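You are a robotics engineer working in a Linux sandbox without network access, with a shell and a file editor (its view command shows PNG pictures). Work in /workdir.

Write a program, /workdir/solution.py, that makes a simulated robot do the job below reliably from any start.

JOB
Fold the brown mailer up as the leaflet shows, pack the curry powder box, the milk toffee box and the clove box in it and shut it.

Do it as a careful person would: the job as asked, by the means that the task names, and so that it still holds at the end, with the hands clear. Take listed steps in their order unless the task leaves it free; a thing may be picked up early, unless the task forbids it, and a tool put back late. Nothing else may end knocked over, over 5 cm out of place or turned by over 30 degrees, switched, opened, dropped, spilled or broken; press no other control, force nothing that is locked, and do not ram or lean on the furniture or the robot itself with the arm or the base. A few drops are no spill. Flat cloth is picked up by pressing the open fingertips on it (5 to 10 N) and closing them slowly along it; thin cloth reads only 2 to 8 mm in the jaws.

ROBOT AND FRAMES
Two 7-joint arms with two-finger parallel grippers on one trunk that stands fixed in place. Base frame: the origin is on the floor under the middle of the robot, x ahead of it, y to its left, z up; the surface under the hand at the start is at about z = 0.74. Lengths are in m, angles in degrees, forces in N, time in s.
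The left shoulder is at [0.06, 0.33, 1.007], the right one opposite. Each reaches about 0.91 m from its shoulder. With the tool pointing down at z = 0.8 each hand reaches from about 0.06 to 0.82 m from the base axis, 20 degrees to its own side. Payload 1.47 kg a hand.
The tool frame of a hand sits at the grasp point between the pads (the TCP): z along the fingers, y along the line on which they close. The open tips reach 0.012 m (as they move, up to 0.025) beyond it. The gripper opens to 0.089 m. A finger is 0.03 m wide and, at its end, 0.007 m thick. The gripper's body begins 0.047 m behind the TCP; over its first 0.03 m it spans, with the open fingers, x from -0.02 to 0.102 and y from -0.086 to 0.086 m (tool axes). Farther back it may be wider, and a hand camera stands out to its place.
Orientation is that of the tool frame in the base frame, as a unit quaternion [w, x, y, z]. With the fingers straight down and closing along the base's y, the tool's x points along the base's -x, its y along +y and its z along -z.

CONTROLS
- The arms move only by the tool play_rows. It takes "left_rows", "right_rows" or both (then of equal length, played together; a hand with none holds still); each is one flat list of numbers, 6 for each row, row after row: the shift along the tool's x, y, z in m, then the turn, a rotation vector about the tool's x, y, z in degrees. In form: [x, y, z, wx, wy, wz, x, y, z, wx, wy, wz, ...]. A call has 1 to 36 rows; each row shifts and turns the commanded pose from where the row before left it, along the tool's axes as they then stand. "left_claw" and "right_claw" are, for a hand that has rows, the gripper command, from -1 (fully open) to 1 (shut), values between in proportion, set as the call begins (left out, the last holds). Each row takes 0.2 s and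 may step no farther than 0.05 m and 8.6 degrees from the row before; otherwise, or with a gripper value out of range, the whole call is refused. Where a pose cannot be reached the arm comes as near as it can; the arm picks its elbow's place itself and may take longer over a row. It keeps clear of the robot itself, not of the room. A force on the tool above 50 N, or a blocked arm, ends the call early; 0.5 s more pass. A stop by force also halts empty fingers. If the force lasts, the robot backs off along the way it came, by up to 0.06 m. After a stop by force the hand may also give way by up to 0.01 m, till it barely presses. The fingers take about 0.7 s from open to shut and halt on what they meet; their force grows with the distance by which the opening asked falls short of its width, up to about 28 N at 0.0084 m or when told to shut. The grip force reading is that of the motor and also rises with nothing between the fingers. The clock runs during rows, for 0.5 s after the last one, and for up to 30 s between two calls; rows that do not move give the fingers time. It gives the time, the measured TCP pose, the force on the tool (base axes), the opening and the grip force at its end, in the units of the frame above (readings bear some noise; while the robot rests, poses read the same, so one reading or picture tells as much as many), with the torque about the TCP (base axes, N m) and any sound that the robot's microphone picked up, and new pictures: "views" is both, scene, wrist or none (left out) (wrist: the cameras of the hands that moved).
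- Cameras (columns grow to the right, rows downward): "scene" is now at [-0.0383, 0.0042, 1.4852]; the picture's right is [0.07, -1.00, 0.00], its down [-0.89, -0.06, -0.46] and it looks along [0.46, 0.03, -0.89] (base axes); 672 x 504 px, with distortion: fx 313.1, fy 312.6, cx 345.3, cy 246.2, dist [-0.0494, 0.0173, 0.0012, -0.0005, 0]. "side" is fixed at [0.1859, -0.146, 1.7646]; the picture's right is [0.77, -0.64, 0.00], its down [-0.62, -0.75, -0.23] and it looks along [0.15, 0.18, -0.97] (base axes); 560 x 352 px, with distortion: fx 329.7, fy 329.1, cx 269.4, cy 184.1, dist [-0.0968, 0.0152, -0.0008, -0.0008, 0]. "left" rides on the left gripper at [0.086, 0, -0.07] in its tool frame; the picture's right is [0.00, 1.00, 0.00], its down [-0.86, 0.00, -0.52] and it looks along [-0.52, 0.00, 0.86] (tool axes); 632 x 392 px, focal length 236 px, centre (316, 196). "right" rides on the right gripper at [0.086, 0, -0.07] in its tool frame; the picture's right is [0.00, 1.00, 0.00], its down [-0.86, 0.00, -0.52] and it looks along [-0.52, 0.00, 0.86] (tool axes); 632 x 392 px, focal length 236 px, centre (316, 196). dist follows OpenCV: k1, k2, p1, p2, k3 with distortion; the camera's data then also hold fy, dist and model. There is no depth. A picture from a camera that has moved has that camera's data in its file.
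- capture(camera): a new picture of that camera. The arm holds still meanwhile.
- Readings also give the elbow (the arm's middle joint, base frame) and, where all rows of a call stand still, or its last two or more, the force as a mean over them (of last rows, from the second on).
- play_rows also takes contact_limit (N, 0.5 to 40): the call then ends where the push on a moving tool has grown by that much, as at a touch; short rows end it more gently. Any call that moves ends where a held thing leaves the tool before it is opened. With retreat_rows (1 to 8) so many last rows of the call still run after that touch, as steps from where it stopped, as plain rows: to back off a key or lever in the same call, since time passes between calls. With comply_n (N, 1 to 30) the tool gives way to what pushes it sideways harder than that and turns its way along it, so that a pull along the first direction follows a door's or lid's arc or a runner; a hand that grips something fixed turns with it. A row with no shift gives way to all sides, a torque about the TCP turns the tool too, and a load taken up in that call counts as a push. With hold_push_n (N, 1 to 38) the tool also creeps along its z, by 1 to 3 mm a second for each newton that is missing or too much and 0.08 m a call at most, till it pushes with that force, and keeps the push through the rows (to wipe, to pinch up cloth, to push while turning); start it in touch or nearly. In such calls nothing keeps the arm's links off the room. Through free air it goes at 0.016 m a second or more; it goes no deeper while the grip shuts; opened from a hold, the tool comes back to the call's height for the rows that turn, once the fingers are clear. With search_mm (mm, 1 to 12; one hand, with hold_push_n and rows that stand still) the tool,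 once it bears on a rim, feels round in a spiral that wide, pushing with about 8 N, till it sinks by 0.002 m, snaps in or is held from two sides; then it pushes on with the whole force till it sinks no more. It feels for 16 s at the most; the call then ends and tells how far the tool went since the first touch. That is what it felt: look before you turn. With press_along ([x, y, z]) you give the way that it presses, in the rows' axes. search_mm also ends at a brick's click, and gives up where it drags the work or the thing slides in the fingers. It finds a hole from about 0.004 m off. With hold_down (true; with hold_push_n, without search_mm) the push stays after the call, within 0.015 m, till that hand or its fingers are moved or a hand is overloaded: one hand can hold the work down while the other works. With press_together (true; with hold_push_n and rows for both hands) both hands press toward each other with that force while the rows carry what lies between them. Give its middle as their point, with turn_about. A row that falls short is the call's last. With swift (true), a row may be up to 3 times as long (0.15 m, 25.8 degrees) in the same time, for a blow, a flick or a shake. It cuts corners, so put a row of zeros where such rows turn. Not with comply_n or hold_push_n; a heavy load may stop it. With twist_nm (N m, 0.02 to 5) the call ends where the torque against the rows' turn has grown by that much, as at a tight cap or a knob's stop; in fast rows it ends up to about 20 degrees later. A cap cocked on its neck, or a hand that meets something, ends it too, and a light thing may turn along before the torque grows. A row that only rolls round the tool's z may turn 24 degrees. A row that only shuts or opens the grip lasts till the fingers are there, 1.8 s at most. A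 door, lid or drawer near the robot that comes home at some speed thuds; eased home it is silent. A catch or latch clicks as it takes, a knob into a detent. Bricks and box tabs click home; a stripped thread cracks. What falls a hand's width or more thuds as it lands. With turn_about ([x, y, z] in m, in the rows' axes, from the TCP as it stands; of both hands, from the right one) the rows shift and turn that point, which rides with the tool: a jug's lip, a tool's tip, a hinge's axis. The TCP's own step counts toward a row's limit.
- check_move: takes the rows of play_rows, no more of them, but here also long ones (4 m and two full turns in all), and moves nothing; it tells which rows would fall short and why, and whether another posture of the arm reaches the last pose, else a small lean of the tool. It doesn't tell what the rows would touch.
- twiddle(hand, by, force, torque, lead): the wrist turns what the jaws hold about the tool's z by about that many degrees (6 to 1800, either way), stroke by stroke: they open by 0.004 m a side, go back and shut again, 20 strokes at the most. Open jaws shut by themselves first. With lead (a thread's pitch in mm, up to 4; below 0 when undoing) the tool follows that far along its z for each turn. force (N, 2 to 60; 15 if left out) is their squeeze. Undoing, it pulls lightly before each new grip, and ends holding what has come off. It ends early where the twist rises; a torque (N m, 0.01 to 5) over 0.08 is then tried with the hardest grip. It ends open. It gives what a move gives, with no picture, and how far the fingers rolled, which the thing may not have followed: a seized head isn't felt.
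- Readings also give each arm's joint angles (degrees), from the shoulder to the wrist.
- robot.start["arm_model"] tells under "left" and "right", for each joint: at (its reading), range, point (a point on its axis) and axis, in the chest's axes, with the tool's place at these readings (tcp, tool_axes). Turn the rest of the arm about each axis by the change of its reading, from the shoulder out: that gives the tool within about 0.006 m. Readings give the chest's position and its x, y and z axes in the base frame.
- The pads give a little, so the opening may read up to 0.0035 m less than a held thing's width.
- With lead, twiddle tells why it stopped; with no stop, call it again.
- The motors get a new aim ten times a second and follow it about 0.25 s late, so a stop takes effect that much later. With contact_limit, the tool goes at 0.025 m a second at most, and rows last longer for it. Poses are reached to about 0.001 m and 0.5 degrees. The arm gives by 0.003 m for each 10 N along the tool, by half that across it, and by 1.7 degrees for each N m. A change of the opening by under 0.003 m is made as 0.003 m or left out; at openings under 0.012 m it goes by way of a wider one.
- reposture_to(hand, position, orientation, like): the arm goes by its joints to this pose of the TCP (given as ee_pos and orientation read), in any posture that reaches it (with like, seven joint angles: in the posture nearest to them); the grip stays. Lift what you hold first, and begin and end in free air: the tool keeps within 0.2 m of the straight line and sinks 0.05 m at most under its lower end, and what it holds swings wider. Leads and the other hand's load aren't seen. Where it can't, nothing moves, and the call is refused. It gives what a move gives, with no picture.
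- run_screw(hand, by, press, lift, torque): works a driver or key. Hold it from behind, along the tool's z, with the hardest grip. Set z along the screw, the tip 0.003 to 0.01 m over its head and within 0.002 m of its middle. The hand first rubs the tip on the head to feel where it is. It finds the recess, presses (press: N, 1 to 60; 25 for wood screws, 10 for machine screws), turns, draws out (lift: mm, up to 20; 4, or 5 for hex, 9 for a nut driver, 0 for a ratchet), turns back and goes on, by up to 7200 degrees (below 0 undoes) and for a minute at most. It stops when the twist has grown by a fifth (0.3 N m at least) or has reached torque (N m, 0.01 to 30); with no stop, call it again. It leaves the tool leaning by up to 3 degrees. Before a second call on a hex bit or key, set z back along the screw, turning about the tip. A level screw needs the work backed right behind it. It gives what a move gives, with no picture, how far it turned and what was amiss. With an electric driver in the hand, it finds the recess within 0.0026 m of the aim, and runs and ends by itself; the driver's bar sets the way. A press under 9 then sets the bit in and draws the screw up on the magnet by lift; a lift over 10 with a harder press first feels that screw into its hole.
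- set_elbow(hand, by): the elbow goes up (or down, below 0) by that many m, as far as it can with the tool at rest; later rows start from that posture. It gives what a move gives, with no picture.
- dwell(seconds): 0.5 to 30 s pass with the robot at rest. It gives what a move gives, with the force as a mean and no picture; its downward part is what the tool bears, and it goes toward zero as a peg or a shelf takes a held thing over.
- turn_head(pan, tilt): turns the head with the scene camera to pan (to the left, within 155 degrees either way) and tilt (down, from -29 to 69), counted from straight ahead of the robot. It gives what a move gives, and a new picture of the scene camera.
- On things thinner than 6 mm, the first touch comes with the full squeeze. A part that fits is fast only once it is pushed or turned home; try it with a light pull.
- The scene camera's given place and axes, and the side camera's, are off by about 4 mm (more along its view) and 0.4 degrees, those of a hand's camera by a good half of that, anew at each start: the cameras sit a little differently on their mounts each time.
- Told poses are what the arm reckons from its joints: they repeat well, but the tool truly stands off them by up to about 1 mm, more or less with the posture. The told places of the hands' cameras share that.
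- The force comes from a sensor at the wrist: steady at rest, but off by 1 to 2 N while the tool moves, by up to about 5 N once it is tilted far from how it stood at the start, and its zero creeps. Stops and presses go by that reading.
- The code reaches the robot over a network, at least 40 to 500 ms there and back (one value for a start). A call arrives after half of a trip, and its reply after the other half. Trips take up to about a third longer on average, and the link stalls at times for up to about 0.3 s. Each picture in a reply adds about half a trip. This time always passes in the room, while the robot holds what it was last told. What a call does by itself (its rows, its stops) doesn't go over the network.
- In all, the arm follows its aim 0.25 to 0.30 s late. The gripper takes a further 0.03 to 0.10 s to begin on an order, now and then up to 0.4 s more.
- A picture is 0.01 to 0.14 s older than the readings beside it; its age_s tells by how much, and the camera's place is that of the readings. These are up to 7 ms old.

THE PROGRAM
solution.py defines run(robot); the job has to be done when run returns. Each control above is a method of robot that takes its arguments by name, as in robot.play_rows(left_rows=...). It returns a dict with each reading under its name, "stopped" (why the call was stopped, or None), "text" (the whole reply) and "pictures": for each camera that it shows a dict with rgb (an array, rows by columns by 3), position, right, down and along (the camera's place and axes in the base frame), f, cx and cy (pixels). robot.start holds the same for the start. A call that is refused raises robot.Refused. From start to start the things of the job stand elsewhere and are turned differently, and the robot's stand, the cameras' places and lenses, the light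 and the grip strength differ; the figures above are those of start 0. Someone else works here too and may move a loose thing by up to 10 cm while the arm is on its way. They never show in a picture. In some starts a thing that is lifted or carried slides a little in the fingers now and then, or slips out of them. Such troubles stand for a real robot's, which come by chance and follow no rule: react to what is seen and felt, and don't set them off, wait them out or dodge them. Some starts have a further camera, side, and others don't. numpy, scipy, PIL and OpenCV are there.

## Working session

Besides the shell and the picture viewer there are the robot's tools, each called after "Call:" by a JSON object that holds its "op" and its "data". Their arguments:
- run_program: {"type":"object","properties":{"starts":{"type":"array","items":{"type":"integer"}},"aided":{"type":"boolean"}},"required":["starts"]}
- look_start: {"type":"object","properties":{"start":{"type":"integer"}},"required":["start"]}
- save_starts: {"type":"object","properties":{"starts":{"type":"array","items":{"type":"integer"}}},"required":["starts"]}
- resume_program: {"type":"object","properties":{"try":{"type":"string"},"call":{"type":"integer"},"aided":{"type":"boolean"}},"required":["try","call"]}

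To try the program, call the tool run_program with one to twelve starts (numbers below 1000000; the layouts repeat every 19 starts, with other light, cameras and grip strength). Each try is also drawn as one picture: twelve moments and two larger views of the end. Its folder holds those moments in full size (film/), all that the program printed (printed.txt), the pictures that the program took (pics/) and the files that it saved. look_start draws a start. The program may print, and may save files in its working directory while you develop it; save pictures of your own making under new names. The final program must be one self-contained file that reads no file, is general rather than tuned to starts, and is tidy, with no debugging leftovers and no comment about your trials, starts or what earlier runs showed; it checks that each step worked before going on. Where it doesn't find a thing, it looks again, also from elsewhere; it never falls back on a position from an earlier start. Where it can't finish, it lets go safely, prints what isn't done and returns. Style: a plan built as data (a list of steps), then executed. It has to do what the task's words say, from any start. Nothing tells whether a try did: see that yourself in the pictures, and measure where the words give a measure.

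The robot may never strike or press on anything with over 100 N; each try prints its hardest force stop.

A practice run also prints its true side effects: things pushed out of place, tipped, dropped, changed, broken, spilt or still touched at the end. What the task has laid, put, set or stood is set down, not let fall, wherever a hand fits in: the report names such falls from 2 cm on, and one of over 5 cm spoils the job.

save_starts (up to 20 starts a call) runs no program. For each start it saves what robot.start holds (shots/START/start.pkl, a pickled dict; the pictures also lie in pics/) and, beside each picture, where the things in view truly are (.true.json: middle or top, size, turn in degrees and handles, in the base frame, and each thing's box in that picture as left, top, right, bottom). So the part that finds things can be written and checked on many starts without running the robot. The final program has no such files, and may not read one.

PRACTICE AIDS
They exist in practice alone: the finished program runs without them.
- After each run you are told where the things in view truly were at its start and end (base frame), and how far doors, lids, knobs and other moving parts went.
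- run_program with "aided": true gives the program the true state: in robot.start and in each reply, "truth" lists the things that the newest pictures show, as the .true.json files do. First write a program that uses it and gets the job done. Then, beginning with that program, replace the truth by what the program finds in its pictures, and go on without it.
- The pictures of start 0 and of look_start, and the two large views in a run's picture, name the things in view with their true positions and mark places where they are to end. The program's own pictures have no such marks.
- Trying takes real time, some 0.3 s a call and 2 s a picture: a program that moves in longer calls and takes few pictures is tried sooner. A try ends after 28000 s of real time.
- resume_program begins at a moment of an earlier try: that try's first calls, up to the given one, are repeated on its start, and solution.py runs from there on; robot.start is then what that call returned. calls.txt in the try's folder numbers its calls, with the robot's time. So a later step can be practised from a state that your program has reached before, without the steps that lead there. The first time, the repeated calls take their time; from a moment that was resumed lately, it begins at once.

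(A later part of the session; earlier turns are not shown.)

```bash
cd /workdir && cat src/c_arms.py
```

```text
# ---------------------------------------------------------------- arms

# Postures in which the arms work clear of their joints' limits, named by where the elbow is.
POSTURES = {
    LEFT: {"up": [46, -41, -44, 120, -27, 92, -170], "out": [68, -58, -49, 118, -41, 104, -155]},
    RIGHT: {"in": [-32, -30, 54, 112, 24, 86, -165], "out": [-54, 50, 122, 110, -41, 99, -108]},
}


def attitude(azimuth, lean_x, lean_y):
    """The tool's axes. A hand's pose is [x, y, z, azimuth, lean x, lean y].

    The azimuth is that of the camera's side of the hand, and the lean is the way in which the top
    of the hand is tipped from upright.
    """
    tipped = Rotation.from_rotvec([-lean_y, lean_x, 0], degrees=True).as_matrix()
    return tipped @ about_z(azimuth) @ np.diag([1.0, -1, -1])


def finger_reach(gap):
    """How far the fingertips stand out beyond the tool's centre at this opening."""
    return np.sqrt(55 ** 2 - (gap / 2 - 9) ** 2) - 29.4


class Slipped(Snag):
    """What the hand carried has left the fingers."""


class Hand:
    def __init__(self, arms, side):
        self.arms, self.side, self.name, self.camera = arms, side, SIDE_NAME[side], Camera()
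        self.aim, self.posture = np.array([0, 0, 0, -180.0 * side, 0, 0]), None
        self.resync()
        self.gap = self.opening()

    def reading(self, key):
        return self.arms.reply[f"{self.name}_{key}"]

    def opening(self):
        return 1000 * self.reading("finger_gap")

    def measured(self):
        axes = Rotation.from_quat(np.roll(self.reading("orientation"), -1)).as_matrix()
        up = -axes[:, 2]
        lean = up[:2] / max(np.hypot(*up[:2]), 1e-9) * np.degrees(np.arccos(np.clip(up[2], -1, 1)))
        level = attitude(0, *lean).T @ axes
        azimuth = self.aim[3] + wrapped(np.degrees(np.arctan2(-level[1, 0], level[0, 0])) - self.aim[3])
        return np.array([*(1000 * np.array(self.reading("ee_pos"))), azimuth, *lean])

    def resync(self):
        self.aim = self.measured()

    def tip(self, frame, at=(0, 0, 0)):
        pose = self.measured()
        return frame.from_base(pose[:3] + attitude(*pose[3:]) @ np.add(at, [0, 0, finger_reach(self.opening())]))

    def force(self, frame):
        mean = self.arms.reply.get(f"{self.name}_mean force", self.reading("contact_force"))
        return np.array(mean) @ frame.axes

    def shifted(self, frame, *step):
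        return self.aim + [*(frame.axes @ step), 0, 0, 0]

    def go(self, *poses, gap=None, **options):
        """Move through the poses, or stay; True if a touch ended the move."""
        return self.arms.play({self: poses}, {} if gap is None else {self: gap}, **options)

    def push(self, force, direction, *poses, **options):
        """Keep up a push in a direction of the base frame while moving through the poses."""
        along = attitude(*self.aim[3:]).T @ direction / np.linalg.norm(direction)
        self.go(*poses, hold_push_n=force, press_along=along.tolist(), exact=False, **options)
        self.resync()

    def bear_down(self, force, rest=8):
        self.push(force, [0, 0, -1], rest=rest, hold_down=True)

    def rise(self, height):
        self.resync()
        self.go(self.aim + [0, 0, 8, 0, 0, 0], self.aim + [0, 0, height, 0, 0, 0], step=20, exact=False)
        self.resync()

    def strayed(self):
        """Whether the arm of the upright hand has drifted out of its posture."""
        return bool(self.posture) and np.any(
            abs(np.subtract(self.reading("joint angles"), self.posture))[[2, 4, 5]] > [60, 16, 70])

    def reposture(self, pose):
        """Take up the posture at this pose; an arm that finds no way there stays as it is."""
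        turn = np.roll(Rotation.from_matrix(attitude(*pose[3:])).as_quat(), 1)
        with contextlib.suppress(self.arms.robot.Refused):
            self.arms.call("reposture_to", hand=self.name, position=(pose[:3] / 1000).tolist(),
                           orientation=turn.tolist(), like=self.posture)
            self.aim = pose
        self.resync()

    def keep_elbow(self, lowest=-1, highest=1):
        """Bring the elbow between these heights (m) over the shoulder."""
        height = self.reading("elbow")[2] - self.arms.reply["chest position"][2]
        by = np.clip(height, lowest, highest) - height
        if abs(by) > 0.01:
            self.arms.call("set_elbow", hand=self.name, by=float(by))

    def brace(self):
        """Move the elbow: the left one down, as on top it makes a push unsteady; the right one up, off the neck."""
        self.keep_elbow(*((-1, 0.145) if self.side == LEFT else (0.26, 1)))

    def swing_round(self, pose):
        """Turn the upright hand a long way to this pose, by halves, so that the elbow does not sink meanwhile."""
        for share in (0.6, 0.5, 1):
            self.go(self.aim + share * (pose - self.aim))
            self.brace()

    def release(self, gap):
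        """Stop bearing down, then open the fingers."""
        load = self.reading("contact_force")[2]
        if load > 6:
            self.go(self.aim + [0, 0, 0.27 * load, 0, 0, 0], step=3, exact=False)
        self.go(gap=gap, rest=3, exact=False)
        self.resync()


class Stance:
    """Makes the poses that put the point `at` of a hand (tool axes, from between its tips) on places in a frame."""

    def __init__(self, hand, frame, azimuth, lean=(0, 0), at=(0, 0, 0), gap=0):
        self.hand, self.frame = hand, frame
        self.usual = {"azimuth": azimuth, "lean": lean, "at": at, "gap": gap}

    def __call__(self, *place, **changes):
        azimuth, lean, at, gap = (self.usual | changes).values()
        angles = [azimuth + self.frame.yaw, *(self.frame.axes[:2, :2] @ lean)]
        centre = self.frame.to_base(place) - attitude(*angles) @ np.add(at, [0, 0, finger_reach(gap)])
        return np.array([*centre, *angles])


class Arms:
    MOST_ROWS = 36

    def __init__(self, robot):
        self.robot, self.reply, self.clicks = robot, robot.start, 0
        self.hands = {side: Hand(self, side) for side in (LEFT, RIGHT)}

    def call(self, control, **arguments):
        self.reply = getattr(self.robot, control)(**arguments)
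        self.clicks += (self.reply.get("heard") or "").count("click")

    def dwell(self, seconds):
        self.call("dwell", seconds=seconds)

    @staticmethod
    def paths(goals, step, turn, rest):
        """For each hand the poses after each row, all hands passing their goals together."""
        paths = {hand: [hand.aim] for hand in goals}
        for index in range(max(map(len, goals.values()))):
            legs = {hand: (paths[hand][-1], poses[min(index, len(poses) - 1)] if len(poses) else hand.aim)
                    for hand, poses in goals.items()}
            rows = 1
            for a, b in legs.values():
                angle = np.degrees(Rotation.from_matrix(attitude(*a[3:]).T @ attitude(*b[3:])).magnitude())
                angle = max(angle, np.linalg.norm(b[3:] - a[3:]))
                rows = max(rows, int(np.ceil(max(np.linalg.norm(b[:3] - a[:3]) / step, angle / turn) - 1e-6)))
            for hand, (a, b) in legs.items():
                paths[hand] += list(np.linspace(a, b, rows + 1)[1:])
        return {hand: path[1:] + path[-1:] * max(rest, len(path) == 1) for hand, path in paths.items()}

    def play(self, goals, gaps=None, step=40, turn=8, rest=0, touch=None, guard=None, carrying=False,
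             exact=True, **options):
        """Move the hands through their goals in rows of at most step and turn, then rest for some rows.

        The move ends at a push of `touch` newtons and gives True; a push of `guard` newtons is a snag.
        """
        for hand, poses in goals.items():
            unloaded = np.linalg.norm(hand.reading("contact_force")) < 3.5
            if len(poses) and unloaded and np.linalg.norm((hand.measured() - hand.aim)[:3]) > 1.8:
                hand.resync()
        paths = self.paths(goals, step, turn, rest)
        if touch or guard:
            options["contact_limit"] = touch or guard
        for hand, gap in (gaps or {}).items():
            hand.gap = gap
            options[f"{hand.name}_claw"] = float(np.interp(gap, [0, 17.5, 44.5, 88.9], [1, 0.6, 0, -1]))
        first, done, restarts = next(iter(paths)), 0, 0
        while done < len(paths[first]):
            for hand, path in paths.items():
                rows = []
                for pose in path[done:done + self.MOST_ROWS]:
                    axes = attitude(*hand.aim[3:])
                    rows += (axes.T @ (pose - hand.aim)[:3] / 1000).tolist()
                    rows += Rotation.from_matrix(axes.T @ attitude(*pose[3:])).as_rotvec(degrees=True).tolist()
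                    hand.aim = pose
                options[f"{hand.name}_rows"] = rows
            self.call("play_rows", **options)
            stopped = self.reply["stopped"]
            if not stopped:
                done += self.MOST_ROWS
                continue
            for hand in paths:
                hand.resync()
            if touch and "as much as" in stopped:
                return True
            if "held thing" not in stopped or restarts == 4:
                raise Snag(stopped)
            if carrying:
                raise Slipped(stopped)
            restarts += 1
            done += int(np.argmin(np.linalg.norm(paths[first][done:done + self.MOST_ROWS] - first.aim, axis=1)))
        for hand in paths:
            miss = hand.measured() - hand.aim
            if exact and (np.linalg.norm(miss[:3]) > 10 or np.linalg.norm(miss[3:]) > 6):
                hand.resync()
                raise Snag(f"the {hand.name} hand did not get where it was sent")
        return False
```

```bash
cd /workdir && cat src/d_table.py src/e_job.py
```

```text
# ---------------------------------------------------------------- room on the table

# A patch of the mailer's frame that must be free from this height up.
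Zone = namedtuple("Zone", "u v height")
# A point of the mailer's frame that must lie between these distances from the shoulder on that side.
Reach = namedtuple("Reach", "side u v least most")
# What a piece of work needs; depth is how far the floor's middle lies behind the table's edge.
Needs = namedtuple("Needs", "depth zones reaches")
SHOULDERS = {LEFT: 60 + 330j, RIGHT: 60 - 330j}
# Where both arms work well on the mailer (x, y, yaw), and the cost that is borne rather than move it.
HANDY_PLACE, HANDY_SPAN, STAYING_WORTH = np.array([395, 150, 0]), np.array([50, 70, 10]), 15


def carried(places, points):
    """For each place (x, y, yaw) of the mailer, where its points (u, v) lie, as complex numbers."""
    return (places[:, :1] + 1j * places[:, 1:2]
            + np.exp(1j * np.radians(places[:, 2:])) * (points[:, 0] + 1j * points[:, 1]))


class Table:
    """How much room there is on the table at several heights, and where its front edge runs."""
    CELL = 5
    HEIGHTS = (3, 35, 65, 100, 150)

    def __init__(self, views, mailer, boxes):
        self.grid = level_grid(mailer.frame.origin + [100, 0, 0], 600, self.CELL)
        bare = [self.bare(view) for view in views]
        self.edge = self.front_edge(self.seen(views, bare, 0), mailer.frame.origin)
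        for view, image in zip(views, bare):
            for body, grow in [(mailer, 5)] + [(box, 13) for box in boxes]:
                image += cv2.dilate(view.silhouette(body), np.ones((grow, grow))) * (view.lit > 0.5)
        free, self.room = self.depth(self.grid) < 12, {}
        for height in self.HEIGHTS:
            free = free | self.seen(views, bare, height)
            self.room[height] = self.distances(ndimage.binary_opening(~free, np.ones((2, 2))))

    @staticmethod
    def bare(view):
        alike = (abs(cv2.blur(view.warmth, (3, 3))) < 0.08) & (abs(cv2.blur(view.green, (3, 3))) < 0.05)
        alike[int(0.87 * view.shape[0]):] = False
        return ndimage.binary_opening(alike & (view.light > -0.9), np.ones((5, 5))).astype(np.float32)

    def seen(self, views, images, height):
        """Where one of the views looks through the point at this height on to bare table."""
        return np.any([sample(image, view.project(self.grid + [0, 0, height])) > 0.9
                       for view, image in zip(views, images)], 0)

    def front_edge(self, bare, near):
        """Slope and offset of the edge's x over y."""
        bare = ndimage.binary_opening(bare, np.ones((5, 5)))
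        x, y = (self.grid[1:][bare[1:] & ~bare[:-1]][:, :2] - [self.CELL / 2, 0]).T
        usable = (abs(x - near[0] + 150) < 150) & (abs(y - near[1]) < 400)
        x, y = x[usable], y[usable]
        if len(x) < 10:
            raise Snag("the table's edge is not to be seen")
        lines = [(slope, offset) for slope in np.arange(-0.3, 0.3, 0.01) for offset in np.unique((x - slope * y) // 3 * 3)]
        slope, offset = max(lines, key=lambda line: np.sum(abs(x - np.polyval(line, y)) < 5))
        close = abs(x - slope * y - offset) < 8
        return np.polyfit(y[close], x[close], 1)

    def depth(self, points):
        """How far the points lie behind the front edge."""
        return points[..., 0] - np.polyval(self.edge, points[..., 1])

    def distances(self, taken):
        return self.CELL * (ndimage.distance_transform_edt(~taken) - ndimage.distance_transform_edt(taken))

    def box_room(self, boxes):
        taken = np.zeros(self.grid.shape[:2], bool)
        taken[0, 0] = True
        for box in boxes:
            half = np.max(box.panels["box"].outline, 0)
            taken |= np.all(abs(box.frame.from_base(self.grid)[..., :2]) < half, -1)
        return self.distances(taken)

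    def least(self, room, places, points):
        """For each place of the mailer, the least room at any of the points that go with it."""
        spots = carried(places, points)
        cells = [np.clip(np.round((part - start) / self.CELL).astype(int), 0, size - 1)
                 for part, start, size in zip((spots.real, spots.imag), self.grid[0, 0], room.shape)]
        return room[tuple(cells)].min(1)

    def crowding(self, places, zones, box_room):
        """For each place of the mailer, a cost for zones that come near fixed things or the boxes."""
        cost = np.zeros(len(places))
        for zone in zones:
            points = np.array([(u, v) for u in np.linspace(*zone.u, int(np.ptp(zone.u) / 14) + 2)
                               for v in np.linspace(*zone.v, int(np.ptp(zone.v) / 14) + 2)])
            on_rim = np.isin(points[:, 0], zone.u) | np.isin(points[:, 1], zone.v)
            points = np.concatenate([points[on_rim], points[~on_rim][::3]])
            room = self.least(self.room[zone.height], places, points)
            cost += np.maximum(22 - room, 0) ** 2 / 4 + 10 * np.maximum(8 - room, 0) ** 2
            if zone.height == self.HEIGHTS[0]:
                room = self.least(box_room, places, points)
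                cost += np.maximum(22 - room, 0) ** 2 / 8 + np.maximum(8 - room, 0) ** 2
        return cost

    def best_place(self, now, needs, footprint, boxes):
        """The place (x, y, yaw) to which the mailer should be drawn for a piece of work, or None if it may stay."""
        box_room = self.box_room(boxes)
        steps = np.mgrid[-160:161:8, -160:161:8, -24:25:4].reshape(3, -1).T
        places = np.vstack([now, steps + [now[0], now[1], 0]])
        cost = np.sum((np.maximum(abs(places - HANDY_PLACE) - HANDY_SPAN, 0) / [5, 5, 1]) ** 2, 1)
        cost += np.sum(((places - HANDY_PLACE) / [40, 60, 4]) ** 2, 1)
        cost += np.maximum(needs.depth - self.depth(places), 0) ** 2
        for reach in needs.reaches:
            distance = abs(carried(places, np.array([[reach.u, reach.v]]))[:, 0] - SHOULDERS[reach.side])
            cost += (distance - np.clip(distance, reach.least, reach.most)) ** 2
        cost += self.crowding(places, footprint + needs.zones, box_room)
        cost[0] -= STAYING_WORTH
        best = np.argsort(cost)[:1500]
        on_way = [self.crowding(now + share * (places[best] - now), footprint, box_room) for share in (0.2, 0.4, 0.6, 0.8)]
        cost = cost[best] + np.maximum(np.max(on_way, 0) - self.crowding(places[:1], footprint, box_room), 0) / 2
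        choice = best[cost.argmin()]
        return places[choice] if choice else None


# ---------------------------------------------------------------- what is known of the job, and looking

WORK_AREA = np.array([400.0, 100, 740])
CARD = 2.9
HIGH = 270


class Job:
    def __init__(self, robot):
        self.robot, self.arms = robot, Arms(robot)
        self.hands = self.arms.hands
        self.left, self.right = self.hands[LEFT], self.hands[RIGHT]
        self.head, self.mailer = Camera(), Body(mailer_panels(), CARD, WORK_AREA[2])
        self.table, self.boxes, self.packed, self.lost = None, {}, [], False

    @property
    def frame(self):
        return self.mailer.frame

    def note(self, folds):
        self.mailer = self.mailer.changed(folds)

    def view(self, hand):
        return View(self.robot.capture(camera=hand.name)["pictures"][hand.name], hand.camera, self.frame.origin)

    def head_views(self):
        """Pictures from the head: as it stands, then turned to and fro."""
        yield View(self.robot.capture(camera="scene")["pictures"]["scene"], self.head, WORK_AREA)
        for pan, tilt in ((10, 60), (35, 58), (-20, 58), (10, 45)):
            yield View(self.robot.turn_head(pan=pan, tilt=tilt)["pictures"]["scene"], self.head, WORK_AREA)

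    def perch_pose(self, hand, height=200):
        """Where a hand waits and looks from: beside the tray, clear of the lid and of the other hand."""
        return Stance(hand, self.frame, -180 * hand.side - self.frame.yaw)(-20, 150 * hand.side, height)

    def aside_pose(self, hand, beyond=0):
        return Stance(hand, Frame(*self.frame.origin, 0), -180 * hand.side)(0, (270 + beyond) * hand.side, 320)

    def perch(self, hand, *by_way_of, height=200):
        """Take a hand that is clear of the work to its perch, turning it only once it is up there."""
        goal, last = self.perch_pose(hand, height), by_way_of[-1] if by_way_of else hand.aim
        if not (by_way_of or hand.gap or hand.strayed()) and np.linalg.norm(goal - last) < 8:
            return
        hand.go(*by_way_of, np.array([*goal[:2], max(goal[2], last[2]), last[3], 0, 0]), gap=0, exact=False)
        if hand.strayed():
            hand.go(np.array([*self.aside_pose(hand)[:3], *hand.aim[3:]]), exact=False)
            hand.reposture(self.aside_pose(hand))
        if np.linalg.norm(goal - hand.aim) > 3:
            hand.go(goal, exact=False)

    def let_go(self):
        """Free both hands from whatever they are at: back along the fingers, then up above everything."""
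        self.lost = True
        for hand in sorted(self.hands.values(), key=lambda each: np.linalg.norm(each.reading("contact_force"))):
            hand.resync()
            if hand.tip(self.frame)[2] < 235:
                gripping = hand.opening() > hand.gap + 0.8
                hand.release(min(hand.opening() + 16 * gripping, 88))
                back = hand.aim - [*(70 * attitude(*hand.aim[3:])[:, 2]), 0, 0, 0]
                hand.go(back, step=10, exact=False)
                hand.rise(max(HIGH - hand.tip(self.frame)[2], 8))
            self.perch(hand, height=HIGH)

    def stand_aside(self, *hands, beyond=0):
        goals = {hand: self.aside_pose(hand, beyond) for hand in hands or self.hands.values()}
        self.arms.play({hand: [np.array([*hand.aim[:2], goal[2], *hand.aim[3:]]), goal] for hand, goal in goals.items()},
                       exact=False)

    def search(self, middle, span, yaws):
        """Find the mailer roughly, from the head."""
        best = (0.35, None)
        for view in self.head_views():
            best = max(best, search(self.mailer, view, middle, span, yaws), key=lambda trial: trial[0])
            if best[0] > 0.6:
                break
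        if best[1] is None:
            raise Snag("the mailer is not to be seen")
        self.mailer = best[1]

    def fitted(self, view, mailer, doubtful):
        unsure = mailer.above(75) + mailer.family(doubtful)
        spread = {"x": 10, "y": 10, "yaw": 4} | {name: 4 for name in mailer.above(10) if name not in unsure}
        return fit(mailer, [view], spread, leave_out=unsure)

    def locate(self, hand, doubtful=()):
        """Find the mailer exactly from where a hand is now. Gives the view, and how far off the mailer was."""
        view, before = self.view(hand), self.mailer.place
        found = self.fitted(view, self.mailer, doubtful)
        if found.support < 0.7:
            rough = search(self.mailer, view, self.frame.origin, 130, self.frame.yaw + np.arange(-40, 41, 4))[1]
            found = max(found, self.fitted(view, rough, doubtful), key=lambda trial: trial.support)
        if found.support < 0.5 or max(found.doubt["x"], found.doubt["y"]) > 3.5:
            raise Snag("the mailer does not look as it should")
        self.mailer = self.mailer.moved(found.body.place)
        return view, np.linalg.norm((self.mailer.place - before) * [1, 1, 2])

    def look(self, hand, height=200, doubtful=()):
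        """Find the mailer from the hand's perch; failing that from higher up, and then from the head."""
        failures = 0
        for _ in range(6):
            high = self.lost
            self.perch(hand, height=HIGH if high else height)
            try:
                view, off = self.locate(hand, doubtful)
                self.lost = False
                if off < 25 and (failures or not high):
                    return view
            except Snag:
                failures, self.lost = failures + 1, True
                if failures == 2:
                    self.stand_aside()
                    self.search(self.frame.origin, 220, self.frame.yaw + np.arange(-60, 61, 5))
        raise Snag("the mailer does not look as it should")

    def confirm(self, hand):
        """Find the mailer once a hand is committed to it; a jump means that the hand stands wrong."""
        view, off = self.locate(hand)
        if off > 15:
            raise Snag("the mailer has moved")
        return view

    def gauge(self, views, choices):
        """Note the choice of folds that explains the card in the views best; it takes clear signs to beat the first."""
        scores = np.zeros(len(choices))
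        for view in views:
            masks = np.array([view.silhouette(self.mailer.changed(folds)) for folds in choices])
            change = masks - masks[0]
            scores += np.sum(change * (view.card - 0.5 * view.lit) - 0.1 * abs(change), (1, 2))
        scores[0] += 25
        self.note(choices[scores.argmax()])

    def update_boxes(self, view):
        """Note where this view shows the boxes that are still to be packed, and give their names."""
        found = {}
        for name in BOXES.keys() - self.packed:
            middle = self.boxes[name].frame.origin if name in self.boxes else self.frame.origin
            found[name] = find_box(name, view, self.mailer, middle, 150 if name in self.boxes else 550)
        self.boxes |= {name: box for name, box in found.items() if box}
        return [name for name, box in found.items() if box]

    def seek_box(self, name):
        """Find a box afresh: from the right hand's perch, then from elsewhere."""
        if name in self.update_boxes(self.look(self.right)):
            return
        self.boxes.pop(name, None)
        for hand, azimuth, u, v in ((self.right, 90, 40, -230), (self.right, 0, 60, -280), (self.right, 150, -40, -330),
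                                    (self.right, 0, 100, -120), (self.left, -90, 0, 170)):
            hand.go(self.perch_pose(hand, HIGH), Stance(hand, self.frame, azimuth)(u, v, HIGH), gap=88.9, exact=False)
            seen = self.update_boxes(self.view(hand))
            self.perch(hand)
            if name in seen:
                return
        raise Snag(f"the {name} is not to be seen")


def survey(job):
    """Find the blank, feel the table's height, true up the hands' cameras on the blank and map the table."""
    job.search(WORK_AREA, 320, range(-180, 180, 5))
    job.stand_aside()
    job.look(job.left)
    probe = Stance(job.left, job.frame, -180 - job.frame.yaw)
    job.left.go(probe(20, 40, 200), probe(20, 40, 45))
    if not job.left.go(probe(20, 40, -30), step=3, touch=2):
        raise Snag("no table was felt under the blank")
    job.note({"z": job.frame.origin[2] + job.left.tip(job.frame)[2] - CARD + 0.2})
    job.left.rise(200)
    level, views = Frame(*job.frame.to_base([60, 0, 0]), 0), []
    for side, hand in job.hands.items():
        shots, across = [], 40 if side == LEFT else -110
        for azimuth, ahead, height in ((180, -60, 300), (90, 0, 250), (0, 30, 220)):
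            hand.go(Stance(hand, level, -azimuth * side)(ahead, across, height), gap=88.9, rest=1, exact=False)
            shots.append(job.view(hand))
        hand.go(Stance(hand, level, -180 * side)(-60, 270 * side, 320), gap=0, exact=False)
        found = fit(job.mailer, shots, {"x": 20, "y": 20, "yaw": 5}, camera=hand.camera)
        if found.support < 0.8:
            hand.camera.mount = np.zeros(6)
            raise Snag("the views of the blank do not agree")
        job.mailer, views = found.body, views + shots
    for view in views:
        job.update_boxes(view)
    job.table = Table(views, job.mailer, job.boxes.values())
```

```bash
cd /workdir && cat src/f_fold.py
```

```text
# ---------------------------------------------------------------- folding the tray

NEAR_EDGE = (-15, 0, 0)
CAMERA_EDGE = (15, 0, 0)
EAR_IN = 55
FINGER = np.array([(x, y * half, z) for x in (-15, 15) for y in (-1, 1) for half, z in ((6.5, 0), (12, -10))])


class Lever:
    """A hand at work on one wall: x points out from the floor's middle and y along the crease."""

    def __init__(self, hand, frame, heading, turn, gap):
        self.hand, self.frame, self.turn, self.gap = hand, frame.turned(heading), turn, gap
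        self.flip = np.array([cos(turn), cos(turn), 1])
        self.inward = -self.frame.axes[:, 0]

    def __call__(self, x, y, z, lean=(0, 0), spin=0, at=NEAR_EDGE):
        return Stance(self.hand, self.frame, self.turn + spin, lean, self.flip * at, self.gap)(x, y, z)

    def tip(self, at=NEAR_EDGE):
        return self.hand.tip(self.frame, self.flip * at)

    def force(self):
        return self.hand.force(self.frame)


def outer_face(hinge, along, angle):
    """The point (x, z) on the outside of a wall that stands at this angle."""
    return np.array([hinge + along * cos(angle) + 1.5 * sin(angle), 1.5 + along * sin(angle) - 1.5 * cos(angle)])


def pin(hand, stance, u, v, force, z=0):
    """Set the fingertips on card that lies at this height and leave them pressing."""
    hand.go(stance(u, v, z + 40), step=25)
    hand.go(stance(u, v, z + 13), step=10)
    if not hand.go(stance(u, v, z - 4), step=3, touch=3):
        raise Snag("there is no card under the holding hand")
    hand.bear_down(force, rest=6)


def pry(lever, edge, y, force, lift, strides):
    """Walk two fingers in turn up the cut edge of flat card, pressing on it, until both are under it."""
    hand, half = lever.hand, lever.gap / 2 + 3.5

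    def corner(finger):
        return -15, finger * half, 0

    def on(finger, x, z, roll, spin):
        return lever(x, y - finger * half, z, (0, roll * finger), -spin * finger, corner(finger))

    hand.go(on(1, edge + 8, 32, 0, 4), gap=lever.gap, rest=1, step=25)
    hand.go(on(1, edge + 8, 6, 0, 4), step=5, guard=4)
    on_table = hand.go(on(1, edge + 8, -2.5, 0, 4), step=3, touch=2, exact=False)
    low = lever.tip(corner(1))[2] + 0.6 if on_table else 0.8
    hand.go(on(1, edge + 7, low, 0, 4))
    if not hand.go(on(1, edge - 8, low, 0, 4), step=2, touch=2):
        raise Snag("the card's edge was not felt")
    hand.push(force, lever.inward, rest=4)
    roll, finger = np.degrees(np.arcsin(lift / (lever.gap + 10))), 1
    for _ in range(strides):
        x = lever.tip(corner(finger))[0]
        hand.push(force, lever.inward, on(finger, x, low + lift, roll, 4), on(finger, x, low + lift, roll, 0),
                  on(-finger, x, low + 0.3, -roll, 4), step=1, turn=1.5)
        finger = -finger
    x = lever.tip(corner(finger))[0]
    hand.push(force, lever.inward, on(finger, x, low + 1, 0, 4), on(finger, x, low + 1, 0, 0), step=1.5, turn=2)


def lift_edge(lever, y, length, angles, forces):
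    """Raise the edge that leans on the fingers through these angles about its crease, keeping a light push on it."""
    for before, angle, force in zip(angles, angles[1:], forces):
        x, z = lever.tip()[::2] + outer_face(0, length, angle) - outer_face(0, length, before)
        lever.hand.push(force, lever.inward, lever(x, y, z), step=1 + length / 120)


def raise_front_wall(job):
    holder, hand, y = job.left, job.right, 42
    job.look(hand)
    stance = Stance(holder, Frame(*job.frame.to_base([28, 20, 0]), min(job.frame.yaw, 0)), 0, (8, 35))
    job.perch(holder)
    holder.go(stance(4, 100, 200, lean=(0, 0)), stance(4, 0, 100))
    holder.keep_elbow(lowest=0.27)
    pin(holder, stance, 0, 0, 26)
    job.confirm(hand)
    lever = Lever(hand, job.frame, 180, 0, 40)
    hand.go(lever(125, 130, 130), lever(125, y, 60), gap=lever.gap)
    pry(lever, 117, y, 6, lift=6, strides=3)
    lift_edge(lever, y, 60.5, (15, 30, 45, 58), (5, 5, 5))

    def against(angle):
        x, z = outer_face(52, 52, angle)
        return lever(x, y, z)

    hand.go(lever(outer_face(52, 60.5, 70)[0], y, 46), *map(against, range(90, 151, 10)), step=5, rest=2)
    job.arms.dwell(6)
    hand.go(*map(against, range(140, 89, -10)), lever(85, y, 50), lever(90, y, 75), step=8)
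    job.perch(hand, lever(90, 140, 100))
    holder.rise(100)
    job.perch(holder)


def footprint(job):
    """The zones that the mailer itself takes up on the table."""
    zones = []
    for corners in job.mailer.corners().values():
        low, high = job.frame.from_base(corners).min(0), job.frame.from_base(corners).max(0)
        if low[2] < 20 and min(high[:2] - low[:2]) > 20:
            zones.append(Zone((low[0], high[0]), (low[1], high[1]), Table.HEIGHTS[0]))
    return zones


def make_room(job, needs):
    """Draw the mailer along by one of its walls if a piece of work needs it elsewhere."""
    for _ in range(3):
        job.update_boxes(job.look(job.right))
        goal = job.table.best_place(job.mailer.place, needs, footprint(job), job.boxes.values())
        if goal is None:
            return
        hand, other = (job.left, job.right) if job.mailer.state["left wall"] > 85 else (job.right, job.left)
        job.stand_aside(other, beyond=max(other.side * (goal - job.mailer.place)[1], 0))
        if hand is job.left:
            job.look(hand)
            u, lean = (-30, -14) if job.mailer.state["left wing"] else (-10, -10)
            grip = grip_side_wall(job, LEFT, u, 30, lean)
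        else:
            grip = grip_front_wall(job)
        places = np.linspace(job.mailer.place, goal, 6)[1:]
        hand.go(*(grip(job.mailer.moved(place).frame) for place in places), step=10, turn=3, rest=2)
        job.mailer = job.mailer.moved(goal)
        hand.release(32)
        hand.rise(110)
        job.look(hand)
        if np.linalg.norm((job.mailer.place - goal) * [1, 1, 2]) < 15:
            return


def grip_front_wall(job):
    """The right hand takes hold of the front wall. Gives the grip's pose for any frame."""
    hand = job.right

    def grip(frame, z=28):
        return Stance(hand, frame, 90, (0, -10))(-59, -40, z)

    hand.go(grip(job.frame, 160), grip(job.frame, 80), gap=34)
    hand.go(grip(job.frame), step=5, guard=4)
    grasp(hand, 1, 6)
    return grip


def grasp(hand, least, most, *poses):
    hand.go(*poses, gap=0, rest=5)
    if not least - 1 < hand.opening() < most:
        raise Snag(f"the {hand.name} fingers shut to {hand.opening():.0f} mm, not on what they should")


def raise_back_wall(job):
    """Lift the back wall by the far end of the lid, then crease it from behind."""
    holder, hand, y, hinge, length = job.right, job.left, -35, 55, 224.3
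    job.look(holder)
    stance = Stance(holder, job.frame, -90, (0, -24), CAMERA_EDGE, gap=60)
    holder.go(stance(-10, -176, 200, lean=(0, 0)), stance(-10, -176, 130), gap=60)
    pin(holder, stance, -10, -176, 30)
    job.perch(hand)
    job.confirm(hand)
    lever, angle = Lever(hand, job.frame, 0, -180, 40), job.mailer.state["back wall"]

    def under_edge(angle, below, away=0):
        return lever(hinge + length * cos(angle) + away, y, length * sin(angle) - below)

    def behind(angle, along, spin=180):
        x, z = outer_face(hinge, along, angle)
        return lever(x + 15, y, z, spin=spin, at=(0, 0, 0))

    above = max(200, length * sin(angle) + 45)
    hand.go(lever(-20, 165, above), lever(hinge + length * cos(angle) + 20, y, above), gap=lever.gap)
    if angle < 10:
        pry(lever, 281, y, 3, lift=11, strides=3)
    else:
        hand.go(under_edge(angle, 22, 20), step=10)
    below = 14
    if angle < 45:
        angles = np.linspace(max(angle, 7), 45, 6)
        lift_edge(lever, y, length, [angles[0] - 0.5, *angles], np.interp(angles, [14, 30], [3, 4.5]))
        angle = np.degrees(np.arccos(np.clip((lever.tip()[0] - hinge) / length, 0, 1)))
        below = length * sin(angle) - lever.tip()[2]
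    angles = np.linspace(angle + 5, 85, 7)
    hand.go(*map(under_edge, angles, np.interp(angles, [65, 85], [below, 14])), step=6, rest=3)
    hand.go(*(behind(angle, 205, 0) for angle in (95, 105, 115)), step=12)
    hand.go(behind(120, 205), gap=0)
    hand.go(behind(122, 150), behind(120, 100), behind(80, 85), behind(75, 52), step=10)
    hand.go(*(behind(angle, 52) for angle in (95, 110, 120, 130, 138)), step=4, rest=2)
    hand.push(11, lever.frame.axes @ [-sin(140), 0, cos(140)], rest=36)
    clear = Stance(hand, job.frame, 0)
    hand.go(*(behind(angle, 52) for angle in (140, 125, 115)), clear(75, y, 50, lean=(5, 0)),
            clear(130, y, 55, lean=(5, 0)), step=10)
    job.perch(hand, clear(130, y, 265))
    holder.rise(130)
    job.perch(holder)


def fold_ear(job, side, end):
    """Push an ear of the back wall (end 1) or the front wall (end -1) well past square, so that it stays in."""
    hand, angles = job.hands[side], [-12, 0, 30, 40, 60, 90, 110, 130]

    def against(angle, away=0):
        if end < 0:
            azimuth, lean = (-135, (0, 8)) if side == LEFT else (-45, (-10, -10))
        else:
            azimuth = side * np.interp(angle, angles, [-15, 5, 5, 15, 20, 30, 30, 30])
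            lean = (np.interp(angle, angles, [-32, -26, -26, -24, -22, -20, -22, -16]),
                    side * np.interp(angle, angles, [36, 38, 38, 35, 35, 35, 38, 42]))
        corners = FINGER @ attitude(azimuth, *lean).T
        along = np.array([-end * sin(angle), side * cos(angle), 0])
        normal = np.array([end * cos(angle), side * sin(angle), 0])
        corner = corners[np.argmin(corners @ normal)]
        out = np.interp(angle, [60, 80], [45, 41]) if end > 0 else 39
        place = ([end * 57.5, side * 92.4, 7 - corners[:, 2].min()]
                 + along * (out - 0.7 * corner @ along) + normal * (1.5 + away - corner @ normal))
        return Stance(hand, job.frame, azimuth, lean)(*place)

    ready = against(-12, 6)
    outside = [ready + [*(job.frame.axes @ [0, side * out, up]), 0, 0, 0] for out, up in ((70, 130), (30, 25))]
    hand.go(np.array([*job.perch_pose(hand)[:3], ready[3], 0, 0]), outside[0], gap=0)
    hand.go(outside[1], step=25)
    hand.go(ready, step=8)
    hand.go(*map(against, (0, 15, 30, 45, 60, 75, 90, 105, 120, 130, 138)), step=6, rest=2)
    job.arms.dwell(5)
    hand.go(*map(against, (125, 110, 95, 80)), against(68, 4), step=8)
    hand.go(hand.shifted(job.frame, -25 * (end > 0), 60 * side, 80), step=20)


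def fold_ears(job, side):
    holder, hand = job.hands[-side], job.hands[side]
    job.look(holder)
    azimuth, lean, u, v = (-180, (-5, 4), -30, 40) if holder.side == LEFT else (-90, (-5, -12), -4, -55)
    stance = Stance(holder, job.frame, azimuth, lean, CAMERA_EDGE)
    job.perch(hand)
    holder.swing_round(stance(-40, 130 * holder.side, 200))
    holder.go(stance(u, v, 90))
    pin(holder, stance, u, v, 25)
    job.confirm(hand)
    for end, name in ((1, "back"), (-1, "front")):
        if job.mailer.state[f"{hand.name} {name} ear"] < EAR_IN:
            fold_ear(job, side, end)
    job.perch(hand)
    holder.rise(80)
    job.perch(holder)


def hold_front_wall(job):
    """The right hand holds the front wall upright and the floor down."""
    hand = job.right
    stance = Stance(hand, job.frame, -90, (0, -6), CAMERA_EDGE)
    hand.brace()
    hand.go(stance(-60, -55, max(hand.tip(job.frame)[2], 100)), stance(-60, -55, 80), gap=34)
    hand.go(stance(-60, -55, 40), stance(-56.5, -55, 8), step=10)
    grasp(hand, 1, 6, stance(-56.5, -55, 6))
    hand.bear_down(22, rest=12)


def grip_side_wall(job, side, u, z, lean):
    """The hand of this side takes hold of its finished wall. Gives the grip's pose for any frame."""
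    hand = job.hands[side]

    def grip(frame, height=z):
        return Stance(hand, frame, -180 * side, (lean, 0))(u, side * 92.3, height)

    hand.go(grip(job.frame, 130) + [*job.frame.axes @ [-20, 0, 0], 0, 0, 0], grip(job.frame, 80), gap=30)
    hand.go(grip(job.frame), step=10, guard=8)
    grasp(hand, 7, 13)
    return grip


def let_go_of_wall(job, hand):
    hand.release(30)
    hand.rise(100)


def lining_face(angle, along, wall):
    """The point (v, z) on the outside of the lining, when it has turned this far down from upright."""
    return np.array([95.8 - 7 * sin(wall) - along * sin(angle) + 1.5 * cos(angle),
                     62.4 + 7 * cos(wall) + along * cos(angle) + 1.5 * sin(angle)])


def astride(job, side):
    """Makes poses of a hand over its side wall, from the place (v, z) of its inner finger and the opening."""
    stance = Stance(job.hands[side], job.frame, -180 * side, (-8, 0))
    return lambda v, z, gap=0: stance(-2, side * (v + gap / 2), z, gap=gap)


def lift_side_wall(job, side):
    """Raise a side wall and turn its lining over the ears until it lies level."""
    hand, over = job.hands[side], astride(job, side)
    lever = Lever(hand, job.frame, 90 * side, -180 * side, 52)
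    hand.go(lever(170, 0, 200), lever(232, 0, 130), gap=lever.gap)
    pry(lever, 224.5, 0, 3.5, lift=9, strides=3)
    hinge = lever.tip()[0] - 124.5
    for angles in ((12, 14, 16, 18), (24, 30), (40, 50, 60, 68)):
        hand.go(*(lever(hinge + 126 * cos(angle), 0, 127 * sin(angle), at=(-15, 0, -21),
                        lean=(np.interp(angle, [10, 18, 40, 68], [0, 35, 35, 0]), 0)) for angle in angles),
                step=6, turn=5, rest=2)
    x, _, z = lever.tip()
    hand.go(*(Stance(hand, job.frame, -side * (90 + spin), (-8 * spin / 90, 0))(
        -2, side * (x + 15 * cos(spin) + 12 * sin(spin)), z) for spin in range(0, 91, 15)), gap=0, step=8)
    hand.go(over(135, 95), over(116, 92), step=6)
    hand.go(*(over(*lining_face(angle, 21, max(angle - 12, angle / 2)) + [6.5, 1]) for angle in (15, 35, 55, 75, 90)),
            step=4, rest=2)


def lock_side_wall(job, side):
    """Straddle the wall, bring its lining down inside, squeeze it in and press its tabs into the floor."""
    hand, over, clicks = job.hands[side], astride(job, side), job.arms.clicks
    hand.go(over(70, 72), over(60, 76), step=4, rest=2)
    for gap in (14, 25, 36, 47, 56):
        hand.go(over(60 - 0.08 * gap, 76, gap), gap=gap, step=8)
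    idle, out = hand.force(job.frame), 0

    def leaning():
        """How much farther out the wall stands, by its push on the outer finger."""
        return np.clip(0.4 * (side * (hand.force(job.frame) - idle)[1] - 1), 0, 3)

    hand.go(over(53, 66, 56), over(50, 57, 56), step=4, rest=2)
    for angle, along in ((115, 43), (130, 45), (143, 49), (153, 52), (160, 52)):
        v, z = lining_face(angle, along, 88) + [0, 1]
        hand.go(over(v + out, z, 99.5 - v), gap=99.5 - v, step=4, rest=2)
        out += leaning()
    for gap in (23, 17, 11, 0, 0, 0, 0):
        z += np.clip(0.4 * (hand.force(job.frame)[2] + 1), 0, 3)
        hand.go(over(98 + out - max(gap, 10), z, max(gap, 10)), gap=gap, step=2, rest=3)
        out += leaning()
        if hand.opening() < 10.2:
            break
    hand.release(24)
    hand.go(over(80.3 + out, 85, 24), step=10, exact=False)
    hand.go(over(91.5 + out, 80), gap=0, rest=3)
    hand.go(over(91.5 + out, 58), step=3, touch=3)
    hand.push(24 if job.arms.clicks < clicks + 2 else 12, [0, 0, -1], rest=12)
    hand.rise(70)


def fold_left_wall(job):
    """The first side wall closes only while the front wall and the back wall are held upright."""
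    holder, hand = job.right, job.left
    job.look(holder)
    job.perch(hand)
    holder.swing_round(Stance(holder, job.frame, -90)(-40, -130, 200))
    hold_front_wall(job)
    job.confirm(hand)
    lift_side_wall(job, LEFT)
    let_go_of_wall(job, holder)
    behind = Stance(holder, job.frame, -90, (0, -22))
    round_lid = [behind(-60, -70, 130), behind(-30, -160, 200), behind(165, -160, 200), behind(165, -55, 200)]
    holder.go(*round_lid, gap=0)
    holder.go(behind(47, -55, 200), step=10, rest=2)
    hand.go(astride(job, LEFT)(74, 64), step=2, rest=2)
    holder.go(behind(110, -55, 200), step=15)
    holder.go(*reversed(round_lid))
    hold_front_wall(job)
    lock_side_wall(job, LEFT)
    job.perch(hand)
    let_go_of_wall(job, holder)
    job.perch(holder)


def fold_right_wall(job):
    holder, hand = job.left, job.right
    job.look(holder)
    holder.brace()
    grip_side_wall(job, LEFT, -4, 11, -10)
    holder.bear_down(20, rest=12)
    job.perch(hand)
    job.confirm(hand)
    lift_side_wall(job, RIGHT)
    hand.go(astride(job, RIGHT)(74, 64), step=2, rest=2)
    lock_side_wall(job, RIGHT)
    job.perch(hand)
    let_go_of_wall(job, holder)
    job.perch(holder)
```

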